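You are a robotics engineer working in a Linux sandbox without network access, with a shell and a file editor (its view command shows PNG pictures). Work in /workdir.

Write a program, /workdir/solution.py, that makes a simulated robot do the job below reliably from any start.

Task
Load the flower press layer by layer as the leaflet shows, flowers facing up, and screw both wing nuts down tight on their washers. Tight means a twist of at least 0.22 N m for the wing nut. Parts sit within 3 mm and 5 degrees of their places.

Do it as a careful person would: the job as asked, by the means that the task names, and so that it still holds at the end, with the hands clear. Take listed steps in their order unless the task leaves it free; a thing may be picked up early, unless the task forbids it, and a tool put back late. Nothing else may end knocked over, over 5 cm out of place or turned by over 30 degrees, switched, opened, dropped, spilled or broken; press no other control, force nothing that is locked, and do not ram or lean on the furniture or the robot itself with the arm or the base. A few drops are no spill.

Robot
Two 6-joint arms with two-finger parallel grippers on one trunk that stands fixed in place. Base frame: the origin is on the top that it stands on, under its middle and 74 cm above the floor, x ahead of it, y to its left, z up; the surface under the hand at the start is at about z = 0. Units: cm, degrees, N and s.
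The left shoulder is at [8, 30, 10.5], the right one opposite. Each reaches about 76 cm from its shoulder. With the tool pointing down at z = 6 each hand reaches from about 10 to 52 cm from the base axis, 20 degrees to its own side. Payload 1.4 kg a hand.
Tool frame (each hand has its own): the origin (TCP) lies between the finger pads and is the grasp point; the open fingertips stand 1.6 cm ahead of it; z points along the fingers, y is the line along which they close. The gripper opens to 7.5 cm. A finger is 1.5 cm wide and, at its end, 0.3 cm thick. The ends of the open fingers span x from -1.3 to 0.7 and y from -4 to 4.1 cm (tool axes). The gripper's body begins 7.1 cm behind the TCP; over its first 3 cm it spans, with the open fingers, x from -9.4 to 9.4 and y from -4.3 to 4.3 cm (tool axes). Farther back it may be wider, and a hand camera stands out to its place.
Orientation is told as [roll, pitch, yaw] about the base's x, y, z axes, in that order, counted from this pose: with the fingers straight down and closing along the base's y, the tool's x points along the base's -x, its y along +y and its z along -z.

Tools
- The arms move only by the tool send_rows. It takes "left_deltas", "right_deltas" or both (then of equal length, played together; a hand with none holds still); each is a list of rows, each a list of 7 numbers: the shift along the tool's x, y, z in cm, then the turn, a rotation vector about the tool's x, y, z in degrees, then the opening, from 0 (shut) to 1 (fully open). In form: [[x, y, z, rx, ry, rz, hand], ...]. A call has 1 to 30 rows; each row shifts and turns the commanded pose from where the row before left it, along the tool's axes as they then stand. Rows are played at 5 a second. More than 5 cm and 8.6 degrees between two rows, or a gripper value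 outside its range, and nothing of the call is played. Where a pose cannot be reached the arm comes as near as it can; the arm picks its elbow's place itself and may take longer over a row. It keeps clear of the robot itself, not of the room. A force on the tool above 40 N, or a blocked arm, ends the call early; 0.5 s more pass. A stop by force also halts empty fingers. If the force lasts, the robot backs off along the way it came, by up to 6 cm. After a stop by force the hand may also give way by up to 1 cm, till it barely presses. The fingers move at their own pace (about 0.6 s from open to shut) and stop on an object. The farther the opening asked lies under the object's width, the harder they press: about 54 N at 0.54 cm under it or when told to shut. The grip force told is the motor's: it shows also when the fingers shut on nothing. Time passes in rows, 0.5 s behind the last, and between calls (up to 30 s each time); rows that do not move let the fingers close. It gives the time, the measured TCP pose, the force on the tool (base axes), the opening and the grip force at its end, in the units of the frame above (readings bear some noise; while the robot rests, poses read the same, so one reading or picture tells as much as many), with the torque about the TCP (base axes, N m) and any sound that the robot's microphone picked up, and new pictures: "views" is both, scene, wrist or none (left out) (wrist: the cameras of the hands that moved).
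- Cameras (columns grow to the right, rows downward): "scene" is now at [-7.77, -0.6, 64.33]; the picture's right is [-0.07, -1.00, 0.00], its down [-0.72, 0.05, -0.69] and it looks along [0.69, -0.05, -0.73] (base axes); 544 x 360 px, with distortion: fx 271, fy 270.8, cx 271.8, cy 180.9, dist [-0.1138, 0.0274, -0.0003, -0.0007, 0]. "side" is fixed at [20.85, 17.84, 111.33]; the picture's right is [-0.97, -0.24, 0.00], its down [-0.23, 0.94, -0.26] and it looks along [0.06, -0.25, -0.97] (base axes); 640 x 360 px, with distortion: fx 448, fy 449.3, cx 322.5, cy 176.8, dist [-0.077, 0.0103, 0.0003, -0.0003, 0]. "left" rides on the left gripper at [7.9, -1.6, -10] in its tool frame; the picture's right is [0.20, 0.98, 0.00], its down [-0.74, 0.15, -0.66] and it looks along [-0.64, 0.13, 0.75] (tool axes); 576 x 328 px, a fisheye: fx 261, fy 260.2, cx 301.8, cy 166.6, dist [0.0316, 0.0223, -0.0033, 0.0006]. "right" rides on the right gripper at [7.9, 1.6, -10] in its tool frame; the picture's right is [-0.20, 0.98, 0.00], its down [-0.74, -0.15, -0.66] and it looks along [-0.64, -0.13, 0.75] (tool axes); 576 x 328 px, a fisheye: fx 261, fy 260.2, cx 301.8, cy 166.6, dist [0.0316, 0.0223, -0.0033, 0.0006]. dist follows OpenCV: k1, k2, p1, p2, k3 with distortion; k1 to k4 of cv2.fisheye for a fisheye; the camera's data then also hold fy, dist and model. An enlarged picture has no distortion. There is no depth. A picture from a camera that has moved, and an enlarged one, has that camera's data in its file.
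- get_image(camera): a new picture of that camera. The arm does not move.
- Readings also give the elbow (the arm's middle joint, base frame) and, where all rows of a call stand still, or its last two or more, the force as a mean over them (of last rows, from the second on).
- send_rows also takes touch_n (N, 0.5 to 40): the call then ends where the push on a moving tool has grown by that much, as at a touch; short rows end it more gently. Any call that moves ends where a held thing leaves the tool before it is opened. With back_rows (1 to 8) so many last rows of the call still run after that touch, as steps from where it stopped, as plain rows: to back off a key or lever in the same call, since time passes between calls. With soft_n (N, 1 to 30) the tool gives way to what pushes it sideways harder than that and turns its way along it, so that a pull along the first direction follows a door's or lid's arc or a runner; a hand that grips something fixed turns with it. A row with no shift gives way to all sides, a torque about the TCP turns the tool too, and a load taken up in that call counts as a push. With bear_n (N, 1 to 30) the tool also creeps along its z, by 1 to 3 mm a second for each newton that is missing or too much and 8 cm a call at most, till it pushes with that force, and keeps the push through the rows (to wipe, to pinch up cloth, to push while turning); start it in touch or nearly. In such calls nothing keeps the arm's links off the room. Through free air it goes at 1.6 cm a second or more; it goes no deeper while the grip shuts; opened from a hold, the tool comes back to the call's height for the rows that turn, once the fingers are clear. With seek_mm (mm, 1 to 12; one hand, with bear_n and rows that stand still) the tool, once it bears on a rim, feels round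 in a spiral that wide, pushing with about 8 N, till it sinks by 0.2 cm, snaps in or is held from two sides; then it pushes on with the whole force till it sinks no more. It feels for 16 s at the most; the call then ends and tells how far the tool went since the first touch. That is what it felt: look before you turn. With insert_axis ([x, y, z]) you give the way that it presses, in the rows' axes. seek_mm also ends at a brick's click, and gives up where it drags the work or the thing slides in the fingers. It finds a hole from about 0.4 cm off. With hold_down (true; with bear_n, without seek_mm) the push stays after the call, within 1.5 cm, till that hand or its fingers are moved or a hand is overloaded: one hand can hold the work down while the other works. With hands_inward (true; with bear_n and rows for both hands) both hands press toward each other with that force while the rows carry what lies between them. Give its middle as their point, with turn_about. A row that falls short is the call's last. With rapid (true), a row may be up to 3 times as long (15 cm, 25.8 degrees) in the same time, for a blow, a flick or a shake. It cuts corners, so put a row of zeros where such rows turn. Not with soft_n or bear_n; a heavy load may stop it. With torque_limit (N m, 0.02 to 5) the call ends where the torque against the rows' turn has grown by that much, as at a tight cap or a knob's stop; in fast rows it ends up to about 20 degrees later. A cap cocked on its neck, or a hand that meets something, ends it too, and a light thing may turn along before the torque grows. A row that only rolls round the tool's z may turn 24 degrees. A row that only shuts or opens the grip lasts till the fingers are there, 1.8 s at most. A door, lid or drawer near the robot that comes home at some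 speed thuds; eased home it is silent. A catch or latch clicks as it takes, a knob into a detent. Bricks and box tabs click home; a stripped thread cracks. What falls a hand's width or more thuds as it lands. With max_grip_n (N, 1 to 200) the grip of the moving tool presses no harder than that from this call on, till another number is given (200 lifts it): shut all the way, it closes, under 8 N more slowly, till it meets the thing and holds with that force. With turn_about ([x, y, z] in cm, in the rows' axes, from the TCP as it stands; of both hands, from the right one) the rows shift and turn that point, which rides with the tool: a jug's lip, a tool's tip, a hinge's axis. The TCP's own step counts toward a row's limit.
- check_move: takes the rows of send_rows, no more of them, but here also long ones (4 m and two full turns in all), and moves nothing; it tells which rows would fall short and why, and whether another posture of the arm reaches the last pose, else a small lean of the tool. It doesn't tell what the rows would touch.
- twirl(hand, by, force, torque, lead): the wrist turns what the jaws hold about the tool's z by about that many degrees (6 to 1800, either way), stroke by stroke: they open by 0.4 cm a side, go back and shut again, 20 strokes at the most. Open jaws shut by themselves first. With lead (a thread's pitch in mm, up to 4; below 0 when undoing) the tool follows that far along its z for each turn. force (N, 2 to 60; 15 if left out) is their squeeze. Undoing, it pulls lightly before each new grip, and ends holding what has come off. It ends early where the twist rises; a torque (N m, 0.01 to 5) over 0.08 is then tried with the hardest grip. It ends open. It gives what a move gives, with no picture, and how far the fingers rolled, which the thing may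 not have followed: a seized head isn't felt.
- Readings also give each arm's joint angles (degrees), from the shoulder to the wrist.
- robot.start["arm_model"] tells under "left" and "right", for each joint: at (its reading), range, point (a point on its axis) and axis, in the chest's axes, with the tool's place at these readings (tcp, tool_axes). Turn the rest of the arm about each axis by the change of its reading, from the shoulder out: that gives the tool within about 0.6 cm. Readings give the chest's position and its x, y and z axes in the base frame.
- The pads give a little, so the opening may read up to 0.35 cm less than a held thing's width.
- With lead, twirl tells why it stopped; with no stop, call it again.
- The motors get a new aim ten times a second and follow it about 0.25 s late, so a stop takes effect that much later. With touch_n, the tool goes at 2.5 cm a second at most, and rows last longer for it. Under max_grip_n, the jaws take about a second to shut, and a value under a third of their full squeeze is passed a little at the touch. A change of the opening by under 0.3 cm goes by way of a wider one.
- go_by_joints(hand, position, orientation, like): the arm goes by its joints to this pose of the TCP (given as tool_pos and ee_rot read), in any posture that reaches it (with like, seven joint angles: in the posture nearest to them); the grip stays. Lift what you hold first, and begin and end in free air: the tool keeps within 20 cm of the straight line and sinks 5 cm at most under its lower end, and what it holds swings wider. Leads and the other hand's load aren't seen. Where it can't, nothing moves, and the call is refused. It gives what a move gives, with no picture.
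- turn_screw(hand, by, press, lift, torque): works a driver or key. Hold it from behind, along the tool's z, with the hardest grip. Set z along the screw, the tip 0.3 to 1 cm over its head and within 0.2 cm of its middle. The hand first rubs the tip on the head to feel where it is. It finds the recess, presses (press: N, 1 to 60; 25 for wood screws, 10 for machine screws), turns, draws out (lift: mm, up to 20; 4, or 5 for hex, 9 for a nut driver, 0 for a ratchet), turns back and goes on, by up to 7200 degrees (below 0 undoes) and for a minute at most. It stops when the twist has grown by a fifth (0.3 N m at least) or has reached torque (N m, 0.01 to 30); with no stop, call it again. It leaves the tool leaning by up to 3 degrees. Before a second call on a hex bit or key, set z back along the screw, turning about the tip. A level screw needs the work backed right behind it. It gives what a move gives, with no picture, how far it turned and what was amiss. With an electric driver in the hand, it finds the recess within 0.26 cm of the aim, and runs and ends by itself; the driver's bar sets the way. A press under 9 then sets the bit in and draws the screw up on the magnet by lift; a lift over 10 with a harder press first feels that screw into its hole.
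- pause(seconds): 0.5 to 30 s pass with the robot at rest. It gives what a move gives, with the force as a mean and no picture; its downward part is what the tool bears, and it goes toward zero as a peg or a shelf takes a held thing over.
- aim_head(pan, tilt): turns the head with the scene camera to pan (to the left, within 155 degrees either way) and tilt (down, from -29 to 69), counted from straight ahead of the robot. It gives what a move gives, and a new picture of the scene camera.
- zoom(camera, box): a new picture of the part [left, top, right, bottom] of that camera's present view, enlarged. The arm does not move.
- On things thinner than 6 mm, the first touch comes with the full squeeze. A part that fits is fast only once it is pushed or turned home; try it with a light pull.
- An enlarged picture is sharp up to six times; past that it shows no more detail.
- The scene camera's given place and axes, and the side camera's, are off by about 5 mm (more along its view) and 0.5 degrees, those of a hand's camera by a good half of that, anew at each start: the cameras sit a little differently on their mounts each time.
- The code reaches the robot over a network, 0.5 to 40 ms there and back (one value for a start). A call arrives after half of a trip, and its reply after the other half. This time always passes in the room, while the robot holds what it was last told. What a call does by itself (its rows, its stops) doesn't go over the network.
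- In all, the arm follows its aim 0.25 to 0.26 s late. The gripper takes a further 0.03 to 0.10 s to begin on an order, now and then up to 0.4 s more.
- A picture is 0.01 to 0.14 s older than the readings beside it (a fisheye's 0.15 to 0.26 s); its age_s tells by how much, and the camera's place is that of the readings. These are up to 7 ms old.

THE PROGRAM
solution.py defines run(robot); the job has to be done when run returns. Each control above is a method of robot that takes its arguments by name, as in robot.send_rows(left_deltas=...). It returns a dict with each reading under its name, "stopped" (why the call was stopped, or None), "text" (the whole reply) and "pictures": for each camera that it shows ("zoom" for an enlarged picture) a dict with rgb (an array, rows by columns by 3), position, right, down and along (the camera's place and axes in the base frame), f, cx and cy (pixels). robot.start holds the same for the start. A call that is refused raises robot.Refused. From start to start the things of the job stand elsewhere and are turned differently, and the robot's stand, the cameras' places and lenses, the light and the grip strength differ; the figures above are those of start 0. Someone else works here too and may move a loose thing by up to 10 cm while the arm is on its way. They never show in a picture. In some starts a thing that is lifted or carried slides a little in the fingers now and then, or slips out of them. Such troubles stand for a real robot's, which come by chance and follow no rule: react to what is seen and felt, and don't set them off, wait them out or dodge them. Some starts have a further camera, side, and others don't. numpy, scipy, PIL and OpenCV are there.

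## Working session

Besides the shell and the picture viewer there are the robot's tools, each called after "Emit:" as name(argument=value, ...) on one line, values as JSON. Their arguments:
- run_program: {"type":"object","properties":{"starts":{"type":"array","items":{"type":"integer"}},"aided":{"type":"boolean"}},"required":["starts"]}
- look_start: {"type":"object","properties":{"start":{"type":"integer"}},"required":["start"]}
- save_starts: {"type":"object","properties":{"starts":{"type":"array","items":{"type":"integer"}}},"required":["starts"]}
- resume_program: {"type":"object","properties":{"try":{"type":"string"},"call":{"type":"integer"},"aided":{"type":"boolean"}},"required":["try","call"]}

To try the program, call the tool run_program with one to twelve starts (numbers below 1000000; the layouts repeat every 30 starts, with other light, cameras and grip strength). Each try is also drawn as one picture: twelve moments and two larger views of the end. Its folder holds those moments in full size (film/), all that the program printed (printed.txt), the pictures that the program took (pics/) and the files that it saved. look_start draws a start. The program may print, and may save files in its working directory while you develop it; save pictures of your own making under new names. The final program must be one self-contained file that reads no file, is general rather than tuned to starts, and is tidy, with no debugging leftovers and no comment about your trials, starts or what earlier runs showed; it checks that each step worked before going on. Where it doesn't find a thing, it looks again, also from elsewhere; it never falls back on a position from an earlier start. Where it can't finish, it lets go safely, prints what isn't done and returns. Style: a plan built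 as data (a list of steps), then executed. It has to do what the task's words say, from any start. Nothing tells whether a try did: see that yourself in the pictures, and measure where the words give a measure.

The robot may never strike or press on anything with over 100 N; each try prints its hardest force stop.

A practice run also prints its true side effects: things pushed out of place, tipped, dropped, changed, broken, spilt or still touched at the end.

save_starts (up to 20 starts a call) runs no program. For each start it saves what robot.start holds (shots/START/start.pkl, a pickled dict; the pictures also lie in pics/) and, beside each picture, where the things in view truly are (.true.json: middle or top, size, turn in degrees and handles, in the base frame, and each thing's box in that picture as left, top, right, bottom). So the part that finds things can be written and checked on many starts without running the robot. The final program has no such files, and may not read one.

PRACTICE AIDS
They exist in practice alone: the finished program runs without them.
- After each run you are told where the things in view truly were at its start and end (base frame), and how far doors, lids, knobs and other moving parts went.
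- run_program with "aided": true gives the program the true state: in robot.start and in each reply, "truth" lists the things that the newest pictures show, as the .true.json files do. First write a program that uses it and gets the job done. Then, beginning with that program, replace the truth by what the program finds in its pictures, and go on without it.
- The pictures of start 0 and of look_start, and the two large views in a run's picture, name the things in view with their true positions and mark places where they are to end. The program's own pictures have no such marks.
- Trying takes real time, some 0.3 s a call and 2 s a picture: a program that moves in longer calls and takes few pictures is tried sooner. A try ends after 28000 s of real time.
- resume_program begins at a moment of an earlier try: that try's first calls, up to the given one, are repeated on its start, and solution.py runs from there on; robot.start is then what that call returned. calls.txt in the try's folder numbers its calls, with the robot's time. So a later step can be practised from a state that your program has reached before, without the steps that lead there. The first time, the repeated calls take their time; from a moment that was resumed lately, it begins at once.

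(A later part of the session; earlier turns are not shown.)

Emit:
run_program(starts=[5], aided=true)

```text
start 5: the program crashed; ended at 512 s after 476 calls; force stops 0; side effects: press washer0 is still touched; picture: runs/011_start5/film.png
truly, at the start (base frame, cm): press card middle [30.7, 22.5, 2.8], turned -90.0 degrees; yellow flower sheet middle [38.9, -28.5, 2.8], turned -90.0 degrees; white blotter middle [38.9, 22.5, 2.8], turned -90.0 degrees; press card middle [22.5, -28.5, 2.8], turned -90.0 degrees; blue flower sheet middle [22.5, 22.5, 2.8], turned -90.0 degrees; white blotter middle [47.1, 22.5, 2.8], turned -90.0 degrees; press plate middle [30.7, -28.5, 3.2], turned -90.0 degrees; press washer middle [26.5, 0.0, 2.9], turned -90.0 degrees; press washer middle [26.5, -6.0, 2.9], turned -90.0 degrees; wing nut middle [22.9, 6.4, 2.9], turned 24.0 degrees; wing nut middle [21.0, -8.1, 2.9], turned -61.0 degrees; flower press leaflet middle [63.0, 27.0, 13.3], turned -90.0 degrees; yellow painting shirt middle [62.1, -18.9, 3.8], its own corners (two of the hem, then the upper outer ends) [[64.4, -15.9, 0.5], [63.4, -21.7, 0.5], [65.3, -28.4, 0.5], [57.8, -13.9, 0.5]], the middle of its top edge [61.7, -22.4, 6.4], 18% lying open; washing basket middle [62.7, -20.0, 3.0], turned -90.0 degrees; press base middle [37.5, -3.0, 5.1], turned -90.0 degrees; drawing board middle [34.5, -3.0, 1.5], turned -90.0 degrees
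truly, at the end (base frame, cm): press card middle [37.4, -3.1, 4.0], turned -90.0 degrees; yellow flower sheet middle [37.4, -3.2, 4.4], turned -90.0 degrees; white blotter middle [37.5, -3.1, 4.8], turned -90.0 degrees; press card middle [37.5, -3.2, 5.2], turned -90.0 degrees; blue flower sheet middle [37.3, -3.0, 5.6], turned -90.0 degrees; white blotter middle [37.5, -3.1, 5.9], turned -90.0 degrees; press plate middle [37.4, -3.2, 6.7], turned -90.0 degrees; press washer middle [37.3, 3.8, 9.8], turned -76.0 degrees; press washer middle [26.5, -6.0, 2.9], turned -90.0 degrees; wing nut middle [22.9, 6.4, 2.9], turned 24.0 degrees; wing nut middle [21.0, -8.1, 2.9], turned -61.0 degrees; press base middle [37.4, -3.1, 5.1], turned -90.0 degrees; drawing board middle [34.5, -3.0, 1.5], turned -90.0 degrees; washing basket middle [62.7, -49.0, 3.0], turned -90.0 degrees; blue painting shirt middle [63.3, -50.1, 3.8], its own corners (two of the hem, then the upper outer ends) [[61.0, -53.1, 0.5], [62.0, -47.3, 0.5], [60.1, -40.6, 0.5], [67.6, -55.1, 0.5]], the middle of its top edge [63.7, -46.6, 6.4], 17% lying open; flower press leaflet middle [63.0, 27.0, 13.3], turned -90.0 degrees
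.31  0.36] press [-0.11 -0.13 -0.33]
[422] look l washer True o[   0.83 1288.67] p0.76 tool [ 0.01 -0.03 -0.18  0.02  0.14 -0.04] part [-0.2   7.01  9.66] tilt 0.35 bolt [0.19 1.16] err [0.   0.31 0.28] press [-0.12 -0.14 -0.38]
[430] look l washer True o[   0.83 1270.  ] p0.78 tool [-0.06  0.02  0.1   0.   -0.01 -0.15] part [0.1  7.25 8.93] tilt 0.4 bolt [0.17 0.43] err [-0.    0.35  0.36] press [-0.11 -0.13 -0.41]
[437] look l washer True o[   0.83 1276.81] p0.77 tool [-0.04  0.02  0.07 -0.11 -0.1   0.15] part [-0.06  7.22  8.95] tilt 0.4 bolt [0.05 0.45] err [-0.06  0.32  0.37] press [-0.12 -0.13 -0.42]
[441] look l washer True o[   0.82 1275.41] p0.77 tool [ 0.03 -0.04  0.04  0.04 -0.06 -0.03] part [-0.08  7.18  8.96] tilt 0.18 bolt [0.03 0.46] err [-0.08  0.38  0.38] press [-0.13 -0.14 -0.37]
[447] look l washer True o[   0.84 1259.88] p0.72 tool [-0.   -0.01 -0.23  0.15  0.02  0.03] part [-0.05  7.15  9.18] tilt 0.15 bolt [0.03 0.68] err [-0.05  0.35  0.41] press [-0.13 -0.14 -0.33]
[455] look l washer True o[   0.83 1260.48] p0.76 tool [-0.04 -0.01  0.17 -0.08  0.06  0.05] part [-0.21  7.07  9.07] tilt 0.44 bolt [0.16 0.57] err [-0.11  0.37  0.5 ] press [-0.12 -0.14 -0.28]
[463] look l washer True o[   0.84 1266.2 ] p0.73 tool [ 0.07  0.01 -0.05 -0.18 -0.11 -0.07] part [-0.01  7.22  8.99] tilt 0.62 bolt [0.09 0.49] err [-0.11  0.42  0.41] press [-0.12 -0.13 -0.32]
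[471] look l washer True o[   0.84 1264.79] p0.76 tool [-0.03 -0.03  0.07  0.08 -0.04 -0.05] part [-0.03  7.17  8.97] tilt 0.52 bolt [0.07 0.47] err [-0.03  0.37  0.39] press [-0.13 -0.14 -0.28]
[475] look l washer True o[   0.85 1261.11] p0.75 tool [ 0.02  0.03  0.01 -0.04  0.12  0.02] part [-0.02  7.17  8.95] tilt 0.91 bolt [0.08 0.45] err [-0.02  0.37  0.37] press [-0.13 -0.14 -0.29]
Traceback (most recent call last):
  File "solution.py", line 1510, in run
    save(job,i); getattr(job,step.action)(step)
                 ~~~~~~~~~~~~~~~~~~~~~~~~^^^^^^
  File "solution.py", line 1416, in lay
    self.thread(arm, part, step, min(1.0, BOLT_TOP - lowest))
    ~~~~~~~~~~~^^^^^^^^^^^^^^^^^^^^^^^^^^^^^^^^^^^^^^^^^^^^^^
  File "solution.py", line 1405, in thread
    raise Trouble(f"the {part.kind} does not go over the bolt")
<run_path>.Trouble: the washer does not go over the bolt
```

```bash
cd /workdir && cut -c1-215 runs/011_start5/printed.txt | head -92
```

```text
[10] found p0.72 p0.67 p0.82 p0.68 p0.69 p0.85 p0.67 p1.0 p1.0 m[0.68 0.93] m[0.55 0.97] blot[ 9.61 25.53  2.6 ]0 blot[ 1.39 25.53  2.6 ]0 blue[-15.    25.52   2.6 ]0 card[-6.78 25.53  2.6 ]0 card[-15.   -25.51   2.
[10] CHECKPOINT 0 t 15.05
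[12] calib o[   0.85 1068.34] [-1.37  3.55 -3.71  3.   -0.04 -1.91]
[14] look l card True o[   0.79 1346.7 ] p0.98 tool [ 0.09 -0.31 -0.24 -0.13  0.13  0.08] part [-6.8  25.52  2.6 ] tilt 0.07 bolt  err [-0.    0.02  0.  ] press 
[19] look l card True o[   0.84 1283.67] p0.97 tool [ 0.01 -0.06 -0.06  0.01 -0.16 -0.26] part [-6.8  25.51  2.6 ] tilt 0.2 bolt  err [-0.    0.01 -0.  ] press 
[23] grip (0, 25) 5.14 21.2
[26] look l card True o[  0.81 462.42] p0.55 tool [-0.23  0.31  0.47  0.62  0.67  0.1 ] part [-0.37  0.37 10.4 ] tilt 1.57 bolt [0.53 1.98] err [-0.27  0.27  0.2 ] press [-0.03 -0.01 -0.21]
[33] look l card True o[  0.77 510.47] p0.88 tool [ 0.19 -0.09  0.08 -0.49 -0.44  0.09] part [ 0.34 -0.33  9.01] tilt 2.25 bolt [0.52 0.71] err [-0.06 -0.02  0.01] press [-0.08 -0.03 -0.34]
[40] look l card True o[  0.8  481.95] p0.84 tool [ 0.05 -0.11 -0.09 -0.15 -0.16 -0.04] part [-0.21 -0.06  8.61] tilt 0.54 bolt [0.14 0.13] err [-0.01 -0.06  0.01] press [-0.09 -0.04 -0.53]
[47] look l card True o[  0.8  479.16] p0.9 tool [ 0.05  0.04 -0.02  0.08  0.06  0.02] part [-0.06 -0.03  8.77] tilt 0.66 bolt [0.06 0.28] err [ 0.04 -0.03 -0.03] press [-0.1  -0.05 -0.61]
[50] look l card True o[  0.77 496.01] p0.87 tool [-0.05  0.03  0.02 -0.04 -0.03 -0.1 ] part [-0.07 -0.05  7.66] tilt 0.64 bolt [ 0.04 -0.83] err [ 0.03 -0.05 -0.04] press [-0.11 -0.05 -0.64]
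[52] grip (6.6,) 6.62 0.0
[55] look l card True o[  0.82 748.48] p0.93 tool [ 0.26 -0.18  0.2  -0.49 -0.44  0.02] part [-0.06 -0.07  3.72] tilt 0.36 bolt [ 0.05 -4.75] err [ 0.04 -0.07 -0.08] press [-0.05 -0.03 -0.54]
[55] CHECKPOINT 1 t 70.03
[58] calib o[   0.87 1113.7 ] [ 0.32  1.81 -1.7   0.62  0.46 -4.66]
[60] look r yellow sheet True o[   0.85 1035.76] p0.66 tool [-0.1   0.33  0.25  0.57  0.17 -0.06] part [  1.39 -25.47   2.6 ] tilt 0.35 bolt  err [-0.01  0.03 -0.  ] press 
[65] look r yellow sheet True o[   0.84 1022.98] p0.67 tool [ 0.16  0.08 -0.07 -0.04 -0.22  0.17] part [  1.41 -25.48   2.58] tilt 0.15 bolt  err [ 0.01  0.02 -0.02] press 
[69] grip (0, 25) 5.14 20.8
[72] look r yellow sheet True o[  0.79 504.56] p0.54 tool [ 0.24 -0.55  0.09 -1.1   0.49  0.16] part [ 0.03 -0.8   9.72] tilt 2.41 bolt [0.78 1.46] err [-0.27 -0.29 -0.08] press [-0.05 -0.03 -0.45]
[79] look r yellow sheet True o[  0.71 528.74] p0.84 tool [ 0.08  0.03  0.06  0.22 -0.47  0.13] part [0.19 0.13 9.01] tilt 2.14 bolt [0.3  0.77] err [-0.11 -0.07  0.01] press [-0.05 -0.04 -0.45]
[82] look r yellow sheet True o[  0.79 529.62] p0.56 tool [ 0.16  0.16  0.07  0.43 -0.23 -0.14] part [0.12 0.07 8.78] tilt 0.23 bolt [0.21 0.3 ] err [0.12 0.17 0.08] press [-0.05 -0.03 -0.46]
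[89] look r yellow sheet True o[  0.78 509.78] p0.85 tool [-0.1  -0.13 -0.04 -0.2  -0.01 -0.05] part [-0.27 -0.14  8.47] tilt 1.31 bolt [0.23 0.05] err [ 0.03 -0.04 -0.03] press [-0.06 -0.07 -0.44]
[92] look r yellow sheet True o[  0.82 511.14] p0.89 tool [ 0.09 -0.07  0.07  0.12  0.06 -0.05] part [-0.25 -0.05  8.44] tilt 0.7 bolt [ 0.21 -0.04] err [ 0.05 -0.05 -0.06] press [-0.05 -0.07 -0.44]
[96] look r yellow sheet True o[  0.7  488.86] p0.89 tool [ 0.04  0.05 -0.01 -0.01 -0.09  0.01] part [-0.13 -0.06  9.7 ] tilt 0.13 bolt [0.11 1.2 ] err [-0.03 -0.06 -0.  ] press [-0.05 -0.07 -0.43]
[100] look r yellow sheet True o[  0.79 540.84] p0.92 tool [ 0.04 -0.01 -0.14 -0.06  0.18  0.02] part [ 0.04 -0.13  8.64] tilt 0.2 bolt [0.14 0.16] err [ 0.04 -0.03 -0.06] press [-0.05 -0.07 -0.42]
[107] look r yellow sheet True o[  0.81 513.77] p0.75 tool [-0.11 -0.02  0.05  0.    0.15 -0.06] part [-0.27 -0.19  8.75] tilt 0.72 bolt [0.26 0.29] err [-0.06  0.01 -0.05] press [-0.05 -0.07 -0.41]
[113] look r yellow sheet True o[  0.8  533.73] p0.86 tool [ 0.05  0.02 -0.03  0.03 -0.24  0.07] part [ 0.02 -0.04  8.75] tilt 0.78 bolt [0.12 0.27] err [ 0.01 -0.04 -0.05] press [-0.05 -0.07 -0.43]
[116] look r yellow sheet True o[  0.81 575.01] p0.76 tool [-0.03 -0.04  0.1  -0.08 -0.   -0.18] part [-0.05 -0.12  7.58] tilt 0.62 bolt [ 0.07 -0.91] err [-0.05 -0.02 -0.02] press [-0.04 -0.08 -0.4 ]
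[118] grip (6.6,) 6.62 0.1
[121] look r yellow sheet True o[  0.76 846.17] p0.88 tool [ 0.07  0.09  0.01  0.1  -0.42  0.05] part [-0.12 -0.21  4.13] tilt 0.23 bolt [ 0.13 -4.35] err [-0.02 -0.01 -0.07] press [-0.08 -0.09 -0.41]
[121] CHECKPOINT 2 t 149.76
[124] look l blotter True o[   0.34 1238.73] o[   0.88 1230.46] p1.0 tool [-0.07 -0.46  0.3   0.06  0.14 -0.05] part [ 1.4  25.52  2.6 ] tilt 0.04 bolt  err [-0.    0.02  0.  ] press 
[127] look l blotter True o[   0.83 1147.7 ] p1.0 tool [ 0.08  0.03 -0.02  0.01 -0.11  0.12] part [ 1.4  25.51  2.6 ] tilt 0.14 bolt  err [-0.    0.01 -0.  ] press 
[131] grip (0, 25) 5.14 20.5
[135] look l blotter True o[  0.81 464.79] p0.9 tool [-0.   -0.08 -0.07 -0.07  0.05 -0.11] part [-0.04 -0.15  9.12] tilt 0.4 bolt [0.06 0.63] err [-0.04 -0.05 -0.08] press [-0.07 -0.1  -0.55]
[142] look l blotter True o[  0.81 488.01] p0.65 tool [ 0.03  0.02  0.31 -0.17 -0.36  0.12] part [-0.1  -0.13  8.88] tilt 3.14 bolt [0.04 0.39] err [-0.01 -0.03  0.08] press [-0.07 -0.1  -0.51]
[145] look l blotter True o[  0.82 508.71] p0.92 tool [-0.    0.03 -0.1   0.29  0.15 -0.11] part [-0.12 -0.1   7.82] tilt 2.58 bolt [ 0.07 -0.66] err [-0.01  0.    0.02] press [-0.06 -0.09 -0.48]
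[147] grip (6.6,) 6.62 0.0
[150] look l blotter True o[  0.82 765.29] p0.99 tool [ 0.1  -0.12  0.12 -0.42 -0.4  -0.06] part [-0.08 -0.07  4.56] tilt 0.09 bolt [ 0.03 -3.93] err [-0.08 -0.07 -0.04] press [-0.08 -0.07 -0.46]
[150] CHECKPOINT 3 t 186.34
[153] look r card True o[   0.86 1023.62] p0.95 tool [-0.05  0.35 -0.33  0.38  0.17  0.19] part [-15.03 -25.5    2.59] tilt 0.14 bolt  err [-0.03  0.   -0.01] press 
[157] look r card True o[   0.85 1018.3 ] p0.99 tool [ 0.23 -0.03  0.02 -0.13 -0.39  0.14] part [-15.04 -25.49   2.59] tilt 0.23 bolt  err [-0.04  0.01 -0.01] press 
[159] grip (0, 25) 5.14 21.1
[162] look r card True o[  0.78 480.52] p0.55 tool [-0.3  -0.16 -0.02 -0.36  0.49  0.04] part [-0.43 -0.15 10.1 ] tilt 2.28 bolt [0.44 1.82] err [-0.32 -0.05 -0.1 ] press [-0.08 -0.07 -0.47]
[168] look r card True o[  0.8  530.52] p0.74 tool [ 0.2   0.12  0.    0.34 -0.52 -0.15] part [ 0.02 -0.22  8.89] tilt 2.7 bolt [0.31 0.64] err [ 0.01 -0.02 -0.01] press [-0.08 -0.07 -0.5 ]
[171] look r card True o[  0.8  515.26] p0.92 tool [-0.06 -0.01  0.02 -0.29 -0.34 -0.16] part [-0.09  0.01  8.8 ] tilt 0.35 bolt [0.08 0.32] err [ 0.01  0.01 -0.1 ] press [-0.08 -0.07 -0.53]
[174] look r card True o[  0.79 600.37] p0.89 tool [ 0.06 -0.02 -0.03  0.22  0.32  0.08] part [-0.11 -0.04  7.44] tilt 0.73 bolt [ 0.06 -1.06] err [-0.01 -0.04 -0.06] press [-0.07 -0.08 -0.43]
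[176] grip (6.6,) 6.62 0.0
[179] look r card True o[  0.8  865.27] p0.97 tool [-0.08  0.08 -0.21 -0.06 -0.1  -0.02] part [-0.03 -0.21  4.98] tilt 0.26 bolt [ 0.14 -3.51] err [-0.03 -0.01 -0.02] press [-0.08 -0.08 -0.41]
[179] CHECKPOINT 4 t 229.83
[182] look l blue sheet True o[   0.37 1046.93] o[   0.87 1056.41] p0.97 tool [ 0.07  0.16 -0.58  0.09  0.01 -0.13] part [-15.01  25.51   2.61] tilt 0.14 bolt  err [-0.01  0.01  0.01] press 
[184] look l blue sheet True o[   0.85 1004.12] p0.99 tool [-0.24  0.07 -0.04  0.19  0.66 -0.15] part [-15.02  25.51   2.61] tilt 0.26 bolt  err [-0.02  0.01  0.01] press 
[186] grip (0, 25) 5.14 21.4
[189] look l blue sheet True o[  0.78 446.61] p0.56 tool [-0.22  0.25 -0.1   0.49  0.67  0.1 ] part [-0.26  0.42  9.62] tilt 1.57 bolt [0.6  1.22] err [-0.36  0.42 -0.08] press [-0.07 -0.08 -0.43]
[196] look l blue sheet True o[  0.79 475.02] p0.92 tool [ 0.13 -0.28  0.13 -0.55 -0.68 -0.22] part [ 0.05 -0.49  9.07] tilt 1.28 bolt [0.48 0.66] err [-0.05  0.01 -0.03] press [-0.07 -0.08 -0.44]
[203] look l blue sheet True o[  0.81 469.55] p0.9 tool [ 0.01  0.   -0.1   0.01 -0.01 -0.06] part [ 0.06 -0.26  8.75] tilt 0.24 bolt [0.23 0.26] err [-0.05 -0.06 -0.05] press [-0.06 -0.07 -0.43]
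[210] look l blue sheet True o[  0.8  470.04] p0.86 tool [ 0.04  0.09  0.13 -0.08 -0.11  0.21] part [0.04 0.01 8.92] tilt 1.55 bolt [0.15 0.42] err [0.04 0.01 0.02] press [-0.06 -0.07 -0.44]
[213] look l blue sheet True o[  0.8 536.2] p0.93 tool [-0.01 -0.06  0.    0.04  0.02  0.  ] part [-0.11  0.03  7.65] tilt 1.24 bolt [ 0.14 -0.82] err [-0.   -0.08 -0.05] press [-0.06 -0.08 -0.42]
[215] grip (6.6,) 6.62 0.1
[218] look l blue sheet True o[  0.66 690.07] p0.87 tool [ 0.13 -0.06  0.05 -0.14 -0.03 -0.07] part [-0.16  0.08  5.29] tilt 0.27 bolt [ 0.14 -3.17] err [ 0.04 -0.02 -0.11] press [-0.08 -0.01 -0.23]
[218] CHECKPOINT 5 t 280.49
[220] look l blotter True o[  0.59 814.44] p0.98 tool [ 0.31  0.28  0.19 -1.29  0.72 -0.33] part [ 9.57 26.08  2.75] tilt 1.47 bolt  err [-0.02  0.58  0.15] press 
[223] look l blotter True o[  0.68 781.91] p1.0 tool [-0.    0.06 -0.05 -0.56 -0.43 -0.66] part [ 9.55 26.03  2.72] tilt 1.8 bolt  err [-0.04  0.54  0.12] press 
[227] grip (0, 25) 5.14 21.4
[231] look l blotter True o[  0.72 445.56] p0.97 tool [-0.04 -0.07 -0.07 -0.11  0.05 -0.03] part [-0.05 -0.3   9.62] tilt 0.85 bolt [0.3  1.17] err [-0.05 -0.    0.02] press [-0.08 -0.01 -0.22]
[238] look l blotter True o[  0.77 463.44] p0.95 tool [ 0.08 -0.01  0.08 -0.02 -0.16  0.03] part [ 0.12 -0.1   8.85] tilt 0.19 bolt [0.26 0.37] err [-0.08 -0.   -0.05] press [-0.09 -0.01 -0.2 ]
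[241] look l blotter True o[  0.8  477.24] p0.86 tool [ 0.    0.01 -0.12  0.08 -0.17 -0.12] part [-0.08  0.    8.75] tilt 0.1 bolt [0.02 0.26] err [ 0.02  0.   -0.05] press [-0.09 -0.01 -0.2 ]
[244] look l blotter True o[  0.79 515.75] p0.91 tool [-0.1  -0.02  0.05  0.06  0.19  0.03] part [-0.14 -0.01  7.89] tilt 0.28 bolt [ 0.07 -0.57] err [-0.04 -0.02 -0.01] press [-0.09 -0.02 -0.2 ]
[246] grip (6.6,) 6.62 0.0
[249] look l blotter True o[  0.73 721.94] p0.94 tool [ 0.04 -0.03  0.01 -0.19 -0.21  0.03] part [-0.02  0.05  5.71] tilt 0.23 bolt [ 0.11 -2.76] err [-0.02 -0.05 -0.09] press [-0.11 -0.01 -0.15]
[249] CHECKPOINT 6 t 316.01
[252] look r plate True o[   0.81 1327.97] p0.96 tool [-0.06 -0.    0.07  0.03  0.16  0.1 ] part [ -6.82 -25.49   2.59] tilt 0.13 bolt  err [-0.02  0.01 -0.01] press 
[254] look r plate True o[   0.85 1222.97] p0.98 tool [-0.19 -0.01  0.03 -0.11  0.54  0.05] part [ -6.82 -25.48   2.58] tilt 0.05 bolt  err [-0.02  0.02 -0.02] press 
[256] grip (0, 25) 5.14 20.9
[260] look r plate True o[  0.79 443.47] p0.87 tool [ 0.04  0.09  0.06  0.28 -0.43  0.05] part [ 0.08  0.08 10.06] tilt 0.26 bolt [0.25 1.58] err [-0.12 -0.02  0.06] press [-0.1  -0.01 -0.11]
[267] look r plate True o[  0.79 455.77] p0.79 tool [-0.02 -0.08 -0.11 -0.07  0.27 -0.08] part [-0.25 -0.17  8.69] tilt 0.37 bolt [0.23 0.24] err [-0.05 -0.07 -0.01] press [-0.11 -0.01 -0.11]
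[272] look r plate True o[  0.81 473.84] p0.95 tool [ 0.02  0.03  0.08 -0.04 -0.14  0.02] part [-0.12  0.02  8.83] tilt 0.06 bolt [0.06 0.34] err [-0.02  0.02 -0.07] press [-0.1  -0.01 -0.1 ]
[275] look r plate True o[  0.85 540.37] p0.68 tool [-0.08  0.04 -0.05 -0.1   0.07  0.09] part [-0.33  0.09  7.79] tilt 1.0 bolt [ 0.37 -0.59] err [-0.23 -0.02  0.19] press [-0.11 -0.02 -0.11]
[279] look r plate True o[  0.79 452.13] p0.68 tool [ 0.05  0.04  0.04  0.25 -0.18  0.01] part [0.06 0.04 9.7 ] tilt 1.52 bolt [0.27 1.28] err [-0.05 -0.05  0.1 ] press [-0.1  -0.01 -0.13]
[286] look r plate True o[  0.81 446.57] p0.65 tool [ 0.11 -0.01 -0.03 -0.06  0.34  0.18] part [-0.    0.09  8.67] tilt 1.34 bolt [0.15 0.24] err [ 0.01 -0.01 -0.13] press [-0.11 -0.   -0.12]
[293] look r plate True o[  0.81 467.28] p0.83 tool [-0.18 -0.11 -0.01 -0.18 -0.1  -0.25] part [-0.51 -0.21  8.73] tilt 0.67 bolt [0.47 0.27] err [-0.01 -0.01 -0.07] press [-0.11  0.   -0.09]
[299] look r plate True o[  0.81 475.15] p0.81 tool [ 0.09 -0.    0.    0.1  -0.2   0.01] part [ 0.05 -0.02  8.8 ] tilt 0.48 bolt [0.16 0.32] err [-0.06 -0.02 -0.  ] press [-0.1  -0.   -0.12]
[302] look r plate True o[  0.89 585.53] p0.89 tool [-0.06  0.04 -0.03 -0.09  0.13 -0.05] part [-0.19 -0.09  7.68] tilt 0.34 bolt [ 0.14 -0.78] err [ 0.01  0.01 -0.02] press [-0.11  0.   -0.11]
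[304] grip (6.6,) 6.55 0.1
[307] look r plate True o[  0.79 784.23] p0.86 tool [ 0.02  0.08  0.09  0.18 -0.14  0.05] part [-0.16 -0.08  6.08] tilt 0.38 bolt [ 0.08 -2.4 ] err [ 0.04 -0.08 -0.02] press [-0.13 -0.01 -0.15]
[307] CHECKPOINT 7 t 389.92
[312] look l washer True o[   0.68 1153.27] p0.83 tool [ 0.07  0.5   0.08 -0.02 -0.48 -0.08] part [-11.05   3.03   2.85] tilt 0.05 bolt  err [-0.05  0.03  0.08] press 
[316] look l washer True o[   0.75 1156.58] p0.77 tool [ 0.03  0.    0.13  0.21 -0.    0.13] part [-11.04   2.98   2.82] tilt 0.08 bolt  err [-0.04 -0.02  0.05] press 
[318] grip (0, 15) 2.15 9.0
[322] look l washer True o[   0.5  1079.68] o[   0.78 1166.22] p0.73 tool [ 0.23 -0.33  0.28  0.27 -0.22  0.16] part [-0.15  6.98 10.09] tilt 1.17 bolt [0.31 1.59] err [-0.05  0.18  0.41] press [-0.15 -0.02 -0.24]
[329] look l washer True o[   0.79 1135.73] p0.78 tool [-0.01  0.   -0.25 -0.07  0.11 -0.01] part [-0.19  7.43  9.05] tilt 8.83 bolt [0.16 0.55] err [-0.    0.31  0.57] press [-0.15 -0.02 -0.21]
[337] look l washer True o[   0.77 1218.29] p0.69 tool [-0.02 -0.06  0.15  0.16 -0.27  0.05] part [-0.12  7.52  9.  ] tilt 0.85 bolt [0.28 0.5 ] err [-0.12  0.41  0.52] press [-0.12 -0.06 -0.23]
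```

```bash
cd /workdir && wc -l src/*.py dev/*.py && cat src/a_base.py src/b_shapes.py
```

```text
  113 src/a_base.py
  174 src/b_shapes.py
  201 src/c_vision.py
  290 src/d_kin.py
  200 src/e_find.py
  206 src/f_place.py
  249 src/g_job.py
   55 dev/core0.py
   22 dev/e1.py
   30 dev/e2.py
   41 dev/e3.py
   21 dev/e4.py
   41 dev/e5.py
   11 dev/e6.py
    5 dev/e7.py
   73 dev/hooks.py
   62 dev/vis0.py
 1794 total
"""Loads the flower press as its leaflet shows and screws both wing nuts tight.

Lengths are in cm and angles in degrees. The working frame is the drawing board's: its origin is
on the table under the press, its y axis runs along the press. Poses are 4 x 4 matrices.
"""
import collections
import functools
import itertools

import cv2
import numpy as np
from scipy import ndimage, spatial

X, Y, Z = np.eye(3)
DOWN = np.diag([-1.0, 1.0, -1.0])


class Trouble(Exception):
    """A step did not work out."""


# ---------------------------------------------------------------- poses

def turn(vector):
    return cv2.Rodrigues(np.radians(np.asarray(vector, float)))[0]


def turn_of(matrix):
    sine = (matrix - matrix.T)[[2, 0, 1], [1, 2, 0]] / 2
    cosine = (np.trace(matrix) - 1) / 2
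    if cosine < -0.9:
        return np.degrees(cv2.Rodrigues(np.ascontiguousarray(matrix))[0].ravel())
    size = np.linalg.norm(sine) + 1e-15
    return np.degrees(sine / size * np.arctan2(size, cosine))


def squared(matrix):
    u, _, v = np.linalg.svd(np.asarray(matrix, float))
    return u @ v


def pose(place=(0, 0, 0), axes=np.eye(3)):
    result = np.eye(4)
    result[:3, :3], result[:3, 3] = axes, place
    return result


def inverse(p):
    return pose(-p[:3, :3].T @ p[:3, 3], p[:3, :3].T)


def carry(p, points):
    return np.asarray(points, float) @ p[:3, :3].T + p[:3, 3]


def nudged(p, step):
    """The pose shifted by step[:3] and turned about its own origin by step[3:]."""
    return pose(p[:3, 3] + step[:3], turn(step[3:6]) @ p[:3, :3])


def shifted(p, shift):
    return pose(p[:3, 3] + shift, p[:3, :3])


def step_to(target, start):
    return np.r_[target[:3, 3] - start[:3, 3], turn_of(target[:3, :3] @ start[:3, :3].T)]


def heading(vector):
    return np.degrees(np.arctan2(vector[1], vector[0]))


def slope(p):
    """The angle between the pose's z axis and the vertical."""
    return np.degrees(np.arccos(np.clip(p[2, 2], -1, 1)))


def wrapped(angle, period=360):
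    return (angle + period / 2) % period - period / 2


def length(vector):
    return np.linalg.norm(vector, axis=-1)


def unit(vector):
    return vector / (length(vector)[..., None] + 1e-12)


def grid(*spans):
    """All combinations of values, each span given as (reach, step) or as 0."""
    values = [np.arange(-round(s[0] / s[1]), round(s[0] / s[1]) + 1) * s[1] if s else [0.0] for s in spans]
    return np.array(list(itertools.product(*values)))


class Frame:
    """A pose relative to a parent frame, or to the board."""

    def __init__(self, local, parent=None):
        self.local, self.parent = local, parent

    @property
    def world(self):
        return self.local if self.parent is None else self.parent.world @ self.local

    @property
    def place(self):
        return self.world[:3, 3]

    def attach(self, parent):
        self.local = self.world if parent is None else inverse(parent.world) @ self.world
        self.parent = parent


# ---------------------------------------------------------------- shapes of the things

def line(start, end, spacing=0.3, trim=0.12):
    """Points along an edge, and the step from each to the next."""
    start, end = np.array(start, float), np.array(end, float)
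    span = length(end - start)
    count = max(1, int(span / spacing))
    margin = min(0.5, max(trim / span, 0.5 / count))
    return start + np.linspace(margin, 1 - margin, count)[:, None] * (end - start), np.tile((end - start) / count, (count, 1))


def ring(middle, radius, count=20):
    angle = np.arange(count) * 2 * np.pi / count
    out = np.c_[np.cos(angle), np.sin(angle), 0 * angle]
    return middle + radius * out, np.cross(Z, out) * radius * 2 * np.pi / count


def joined(pieces):
    return tuple(np.concatenate(column) for column in zip(*pieces))


def box(one, other):
    return np.array(list(itertools.product(*zip(one, other))), float)


def post(x, y, radius, foot, top, sides=16):
    return np.vstack([ring(np.array([x, y, z]), radius, sides)[0] for z in (foot, top)])


class Shape:
    """Convex solids, each given by its corners, and the level rims (x, y, z, radius) of holes."""

    def __init__(self, solids, rims=(), spacing=0.3):
        self.solids, self.corners = solids, np.vstack(solids)
        self.rims = [ring(np.array(rim[:3]), rim[3], 20) for rim in rims]
        planes, edges = [], []
        for solid in solids:
            hull = spatial.ConvexHull(solid)
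            planes.append(np.unique(hull.equations.round(6), axis=0))
            for i, j in np.argwhere(hull.neighbors > np.arange(len(hull.neighbors))[:, None]):
                faces = hull.equations[[i, hull.neighbors[i, j]]]
                cosine = faces[0, :3] @ faces[1, :3]
                if cosine < 0.9999:
                    ends = solid[np.delete(hull.simplices[i], j)]
                    points, steps = line(*ends, min(spacing, max(0.12, length(ends[1] - ends[0]) / 20)), 0.4 * spacing)
                    edges.append((points, steps, np.tile(faces, (len(points), 1, 1)), np.full(len(points), cosine < 0.5)))
        self.points, self.steps, self.faces, self.sharp = joined(edges)
        self.planes, self.firsts = np.vstack(planes), np.cumsum([0] + [len(p) for p in planes[:-1]])
        self.middle = (self.corners.min(0) + self.corners.max(0)) / 2
        self.radius = length(self.corners - self.middle).max()

    def outline(self, eye):
        facing = (self.faces @ np.r_[eye, 1] > 0).sum(1)
        shown = (facing == 1) | ((facing == 2) & self.sharp)
        return joined([(self.points[shown], self.steps[shown])] + self.rims)

    def cast(self, points, ends):
        """At what share of its way to an end each line from a point last leaves a solid; 0 if it meets none."""
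        here = points @ self.planes[:, :3].T + self.planes[:, 3] + 0.02
        rise = (ends - points) @ self.planes[:, :3].T + 1e-9
        enter = np.maximum.reduceat(np.where(rise < 0, -here / rise, 0), self.firsts, 1)
        leave = np.minimum.reduceat(np.where(rise > 0, -here / rise, 1), self.firsts, 1)
        return np.where(leave > np.maximum(enter, 0), leave, 0).max(1)

    def hides(self, points, eye):
        hidden = length(np.cross(unit(points - eye), self.middle - eye)) < self.radius
        if hidden.any():
            hidden[hidden] = self.cast(points[hidden], eye) > 0
        return hidden

    def clearance(self, points):
        """About how far each point lies outside the solids."""
        return np.maximum.reduceat(points @ self.planes[:, :3].T + self.planes[:, 3], self.firsts, 1).min(1)


class Thing(Frame):
    def __init__(self, kind, shape, local, parent=None):
        super().__init__(local, parent)
        self.kind, self.shape = kind, shape

    @property
    def middle(self):
        return carry(self.world, self.shape.middle)


def heights(points, things):
    """The height of the highest surface at each point's x and y."""
    feet, tops = points * [1, 1, 0], np.zeros(len(points))
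    for thing in things:
        into = inverse(thing.world)
        tops = np.maximum(tops, 20 * thing.shape.cast(carry(into, feet), carry(into, feet + 20 * Z)))
    return np.where(tops > 0, tops + 0.02, 0)


BOARD_TOP, RAIL_TOP, BASE_TOP, BOLT_TOP, PEG_TOP = 1.8, 2.6, 3.8, 8.5, 2.75
BOARD_BOX = np.array([[-19.49, -37.93, 0], [13.4, 37.93, BOARD_TOP]])
HALF_WIDTH, HALF_LENGTH, BOLT_Y = 2.6, 8.8, 7.3
WASHER_RADIUS, BOSS_RADIUS, BOSS_HEIGHT, WING_SPAN = 1.1, 0.75, 1.01, 4.0
WING = [(0.6, 0.2), (1.205, 0.42), (1.99, 1.305), (1.95, 1.84), (1.855, 2.045), (1.665, 2.155), (1.195, 2.125),
        (1.065, 2.01), (0.61, 1.015)]
THICKNESS = {"card": 0.4, "yellow sheet": 0.4, "blue sheet": 0.4, "blotter": 0.4, "plate": 1.2, "washer": 0.25}


def board_shape():
    slab = box(*BOARD_BOX)
    slab[::2, :2] -= 0.17 * np.sign(slab[::2, :2])
    solids = [slab]
    for s in (-1, 1):
        solids += [post(-11, 9 * s, 0.27, BOARD_TOP, PEG_TOP - 0.12), post(-11, 3 * s, 0.55, BOARD_TOP, PEG_TOP)]
        solids += [box((2.68 * s, -7.48, BOARD_TOP), (3.48 * s, 7.48, 2.7)),
                   box((-1.56, 8.88 * s, BOARD_TOP), (1.56, 9.68 * s, 2.7))]
        solids += [box((-18.3, y - 0.38, BOARD_TOP), (12.4 if s > 0 else 4.1, y + 0.38, RAIL_TOP)) for y in (20.3 * s, 30.7 * s)]
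    return Shape(solids)


def press_shape():
    return Shape([box((-HALF_WIDTH, -HALF_LENGTH, BOARD_TOP), (HALF_WIDTH, HALF_LENGTH, BASE_TOP))]
                 + [post(0, y, 0.29, BASE_TOP, BOLT_TOP - 0.12) for y in (-BOLT_Y, BOLT_Y)])


@functools.cache
def part_shape(kind):
    """A part's origin is the middle of its underside; a nut's wings stand along its y axis."""
    if kind == "nut":
        wings = [np.array([(x, s * y, z) for y, z in WING for x in (-0.16, 0.16)]) for s in (-1, 1)]
        return Shape([post(0, 0, BOSS_RADIUS, 0, BOSS_HEIGHT, 32)] + wings, [(0, 0, z, 0.33) for z in (0, BOSS_HEIGHT)], 0.12)
    top = THICKNESS[kind]
    if kind == "washer":
        return Shape([post(0, 0, WASHER_RADIUS, 0, top, 40)], [(0, 0, top, 0.34)], 0.12)
    return Shape([box((-HALF_WIDTH, -HALF_LENGTH, 0), (HALF_WIDTH, HALF_LENGTH, top))],
                 [(0, y, top, 0.4) for y in (-BOLT_Y, BOLT_Y)])


class Fingers:
    """The silhouette of the fingers in the tool's axes, as the hand's camera sees it."""
    TIP = 1.55

    def __init__(self, gap):
        self.gap = gap

    def outline(self, eye):
        pieces = []
        for s in (-1, 1):
            tip, knee, root, front, back, heel = self.placed(s, [
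                (0.62, 0.26, 1.48), (0.68, 0.71, -1.29), (0.69, 2.3, -5.1),
                (0.62, 0, 1.48), (-0.7, 0, 1.48), (-4.36, 0.13, -3)])
            pieces += [line(tip, knee, 0.15, 0.3), line(knee, root, 0.2, 0.4), line(tip, front, 0.08, 0.09),
                       line(front, back, 0.2, 0.25), line(back, heel, 0.25, 0.5)]
        return joined(pieces)

    def placed(self, side, points):
        return (np.array(points, float) + [0, self.gap / 2, 0]) * [1, side, 1]

    def hulls(self):
        levels = [(self.TIP, -0.7, 0.28), (-1.3, -3.0, 0.72), (-5.8, -6.6, 2.65), (-7.1, -7.6, 2.7)]
        slices = [box((back, 0, z), (0.7, thick, z))[::2] for z, back, thick in levels]
        body = [box((-9.4, y, -10), (1.0, y + 3.5, -6.9)) for y in (-7, -3.5, 0, 3.5)]
        return [self.placed(s, np.vstack(pair)) for s in (-1, 1) for pair in zip(slices, slices[1:])] + body


@functools.cache
def hand_shape(gap):
    return Shape(Fingers(gap).hulls() + [box((0, -3.5, -15), (9.6, 3.5, -8))])


def gap_between(one, other):
    """About how far two things are from touching."""
    into = inverse(other.world) @ one.world
    least = 3.0
    for points, shape in ((carry(into, one.shape.points), other.shape), (carry(inverse(into), other.shape.points), one.shape)):
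        points = points[np.all((points > shape.corners.min(0) - least) & (points < shape.corners.max(0) + least), 1)]
        least = min(least, shape.clearance(points).min(initial=least))
    return least
```

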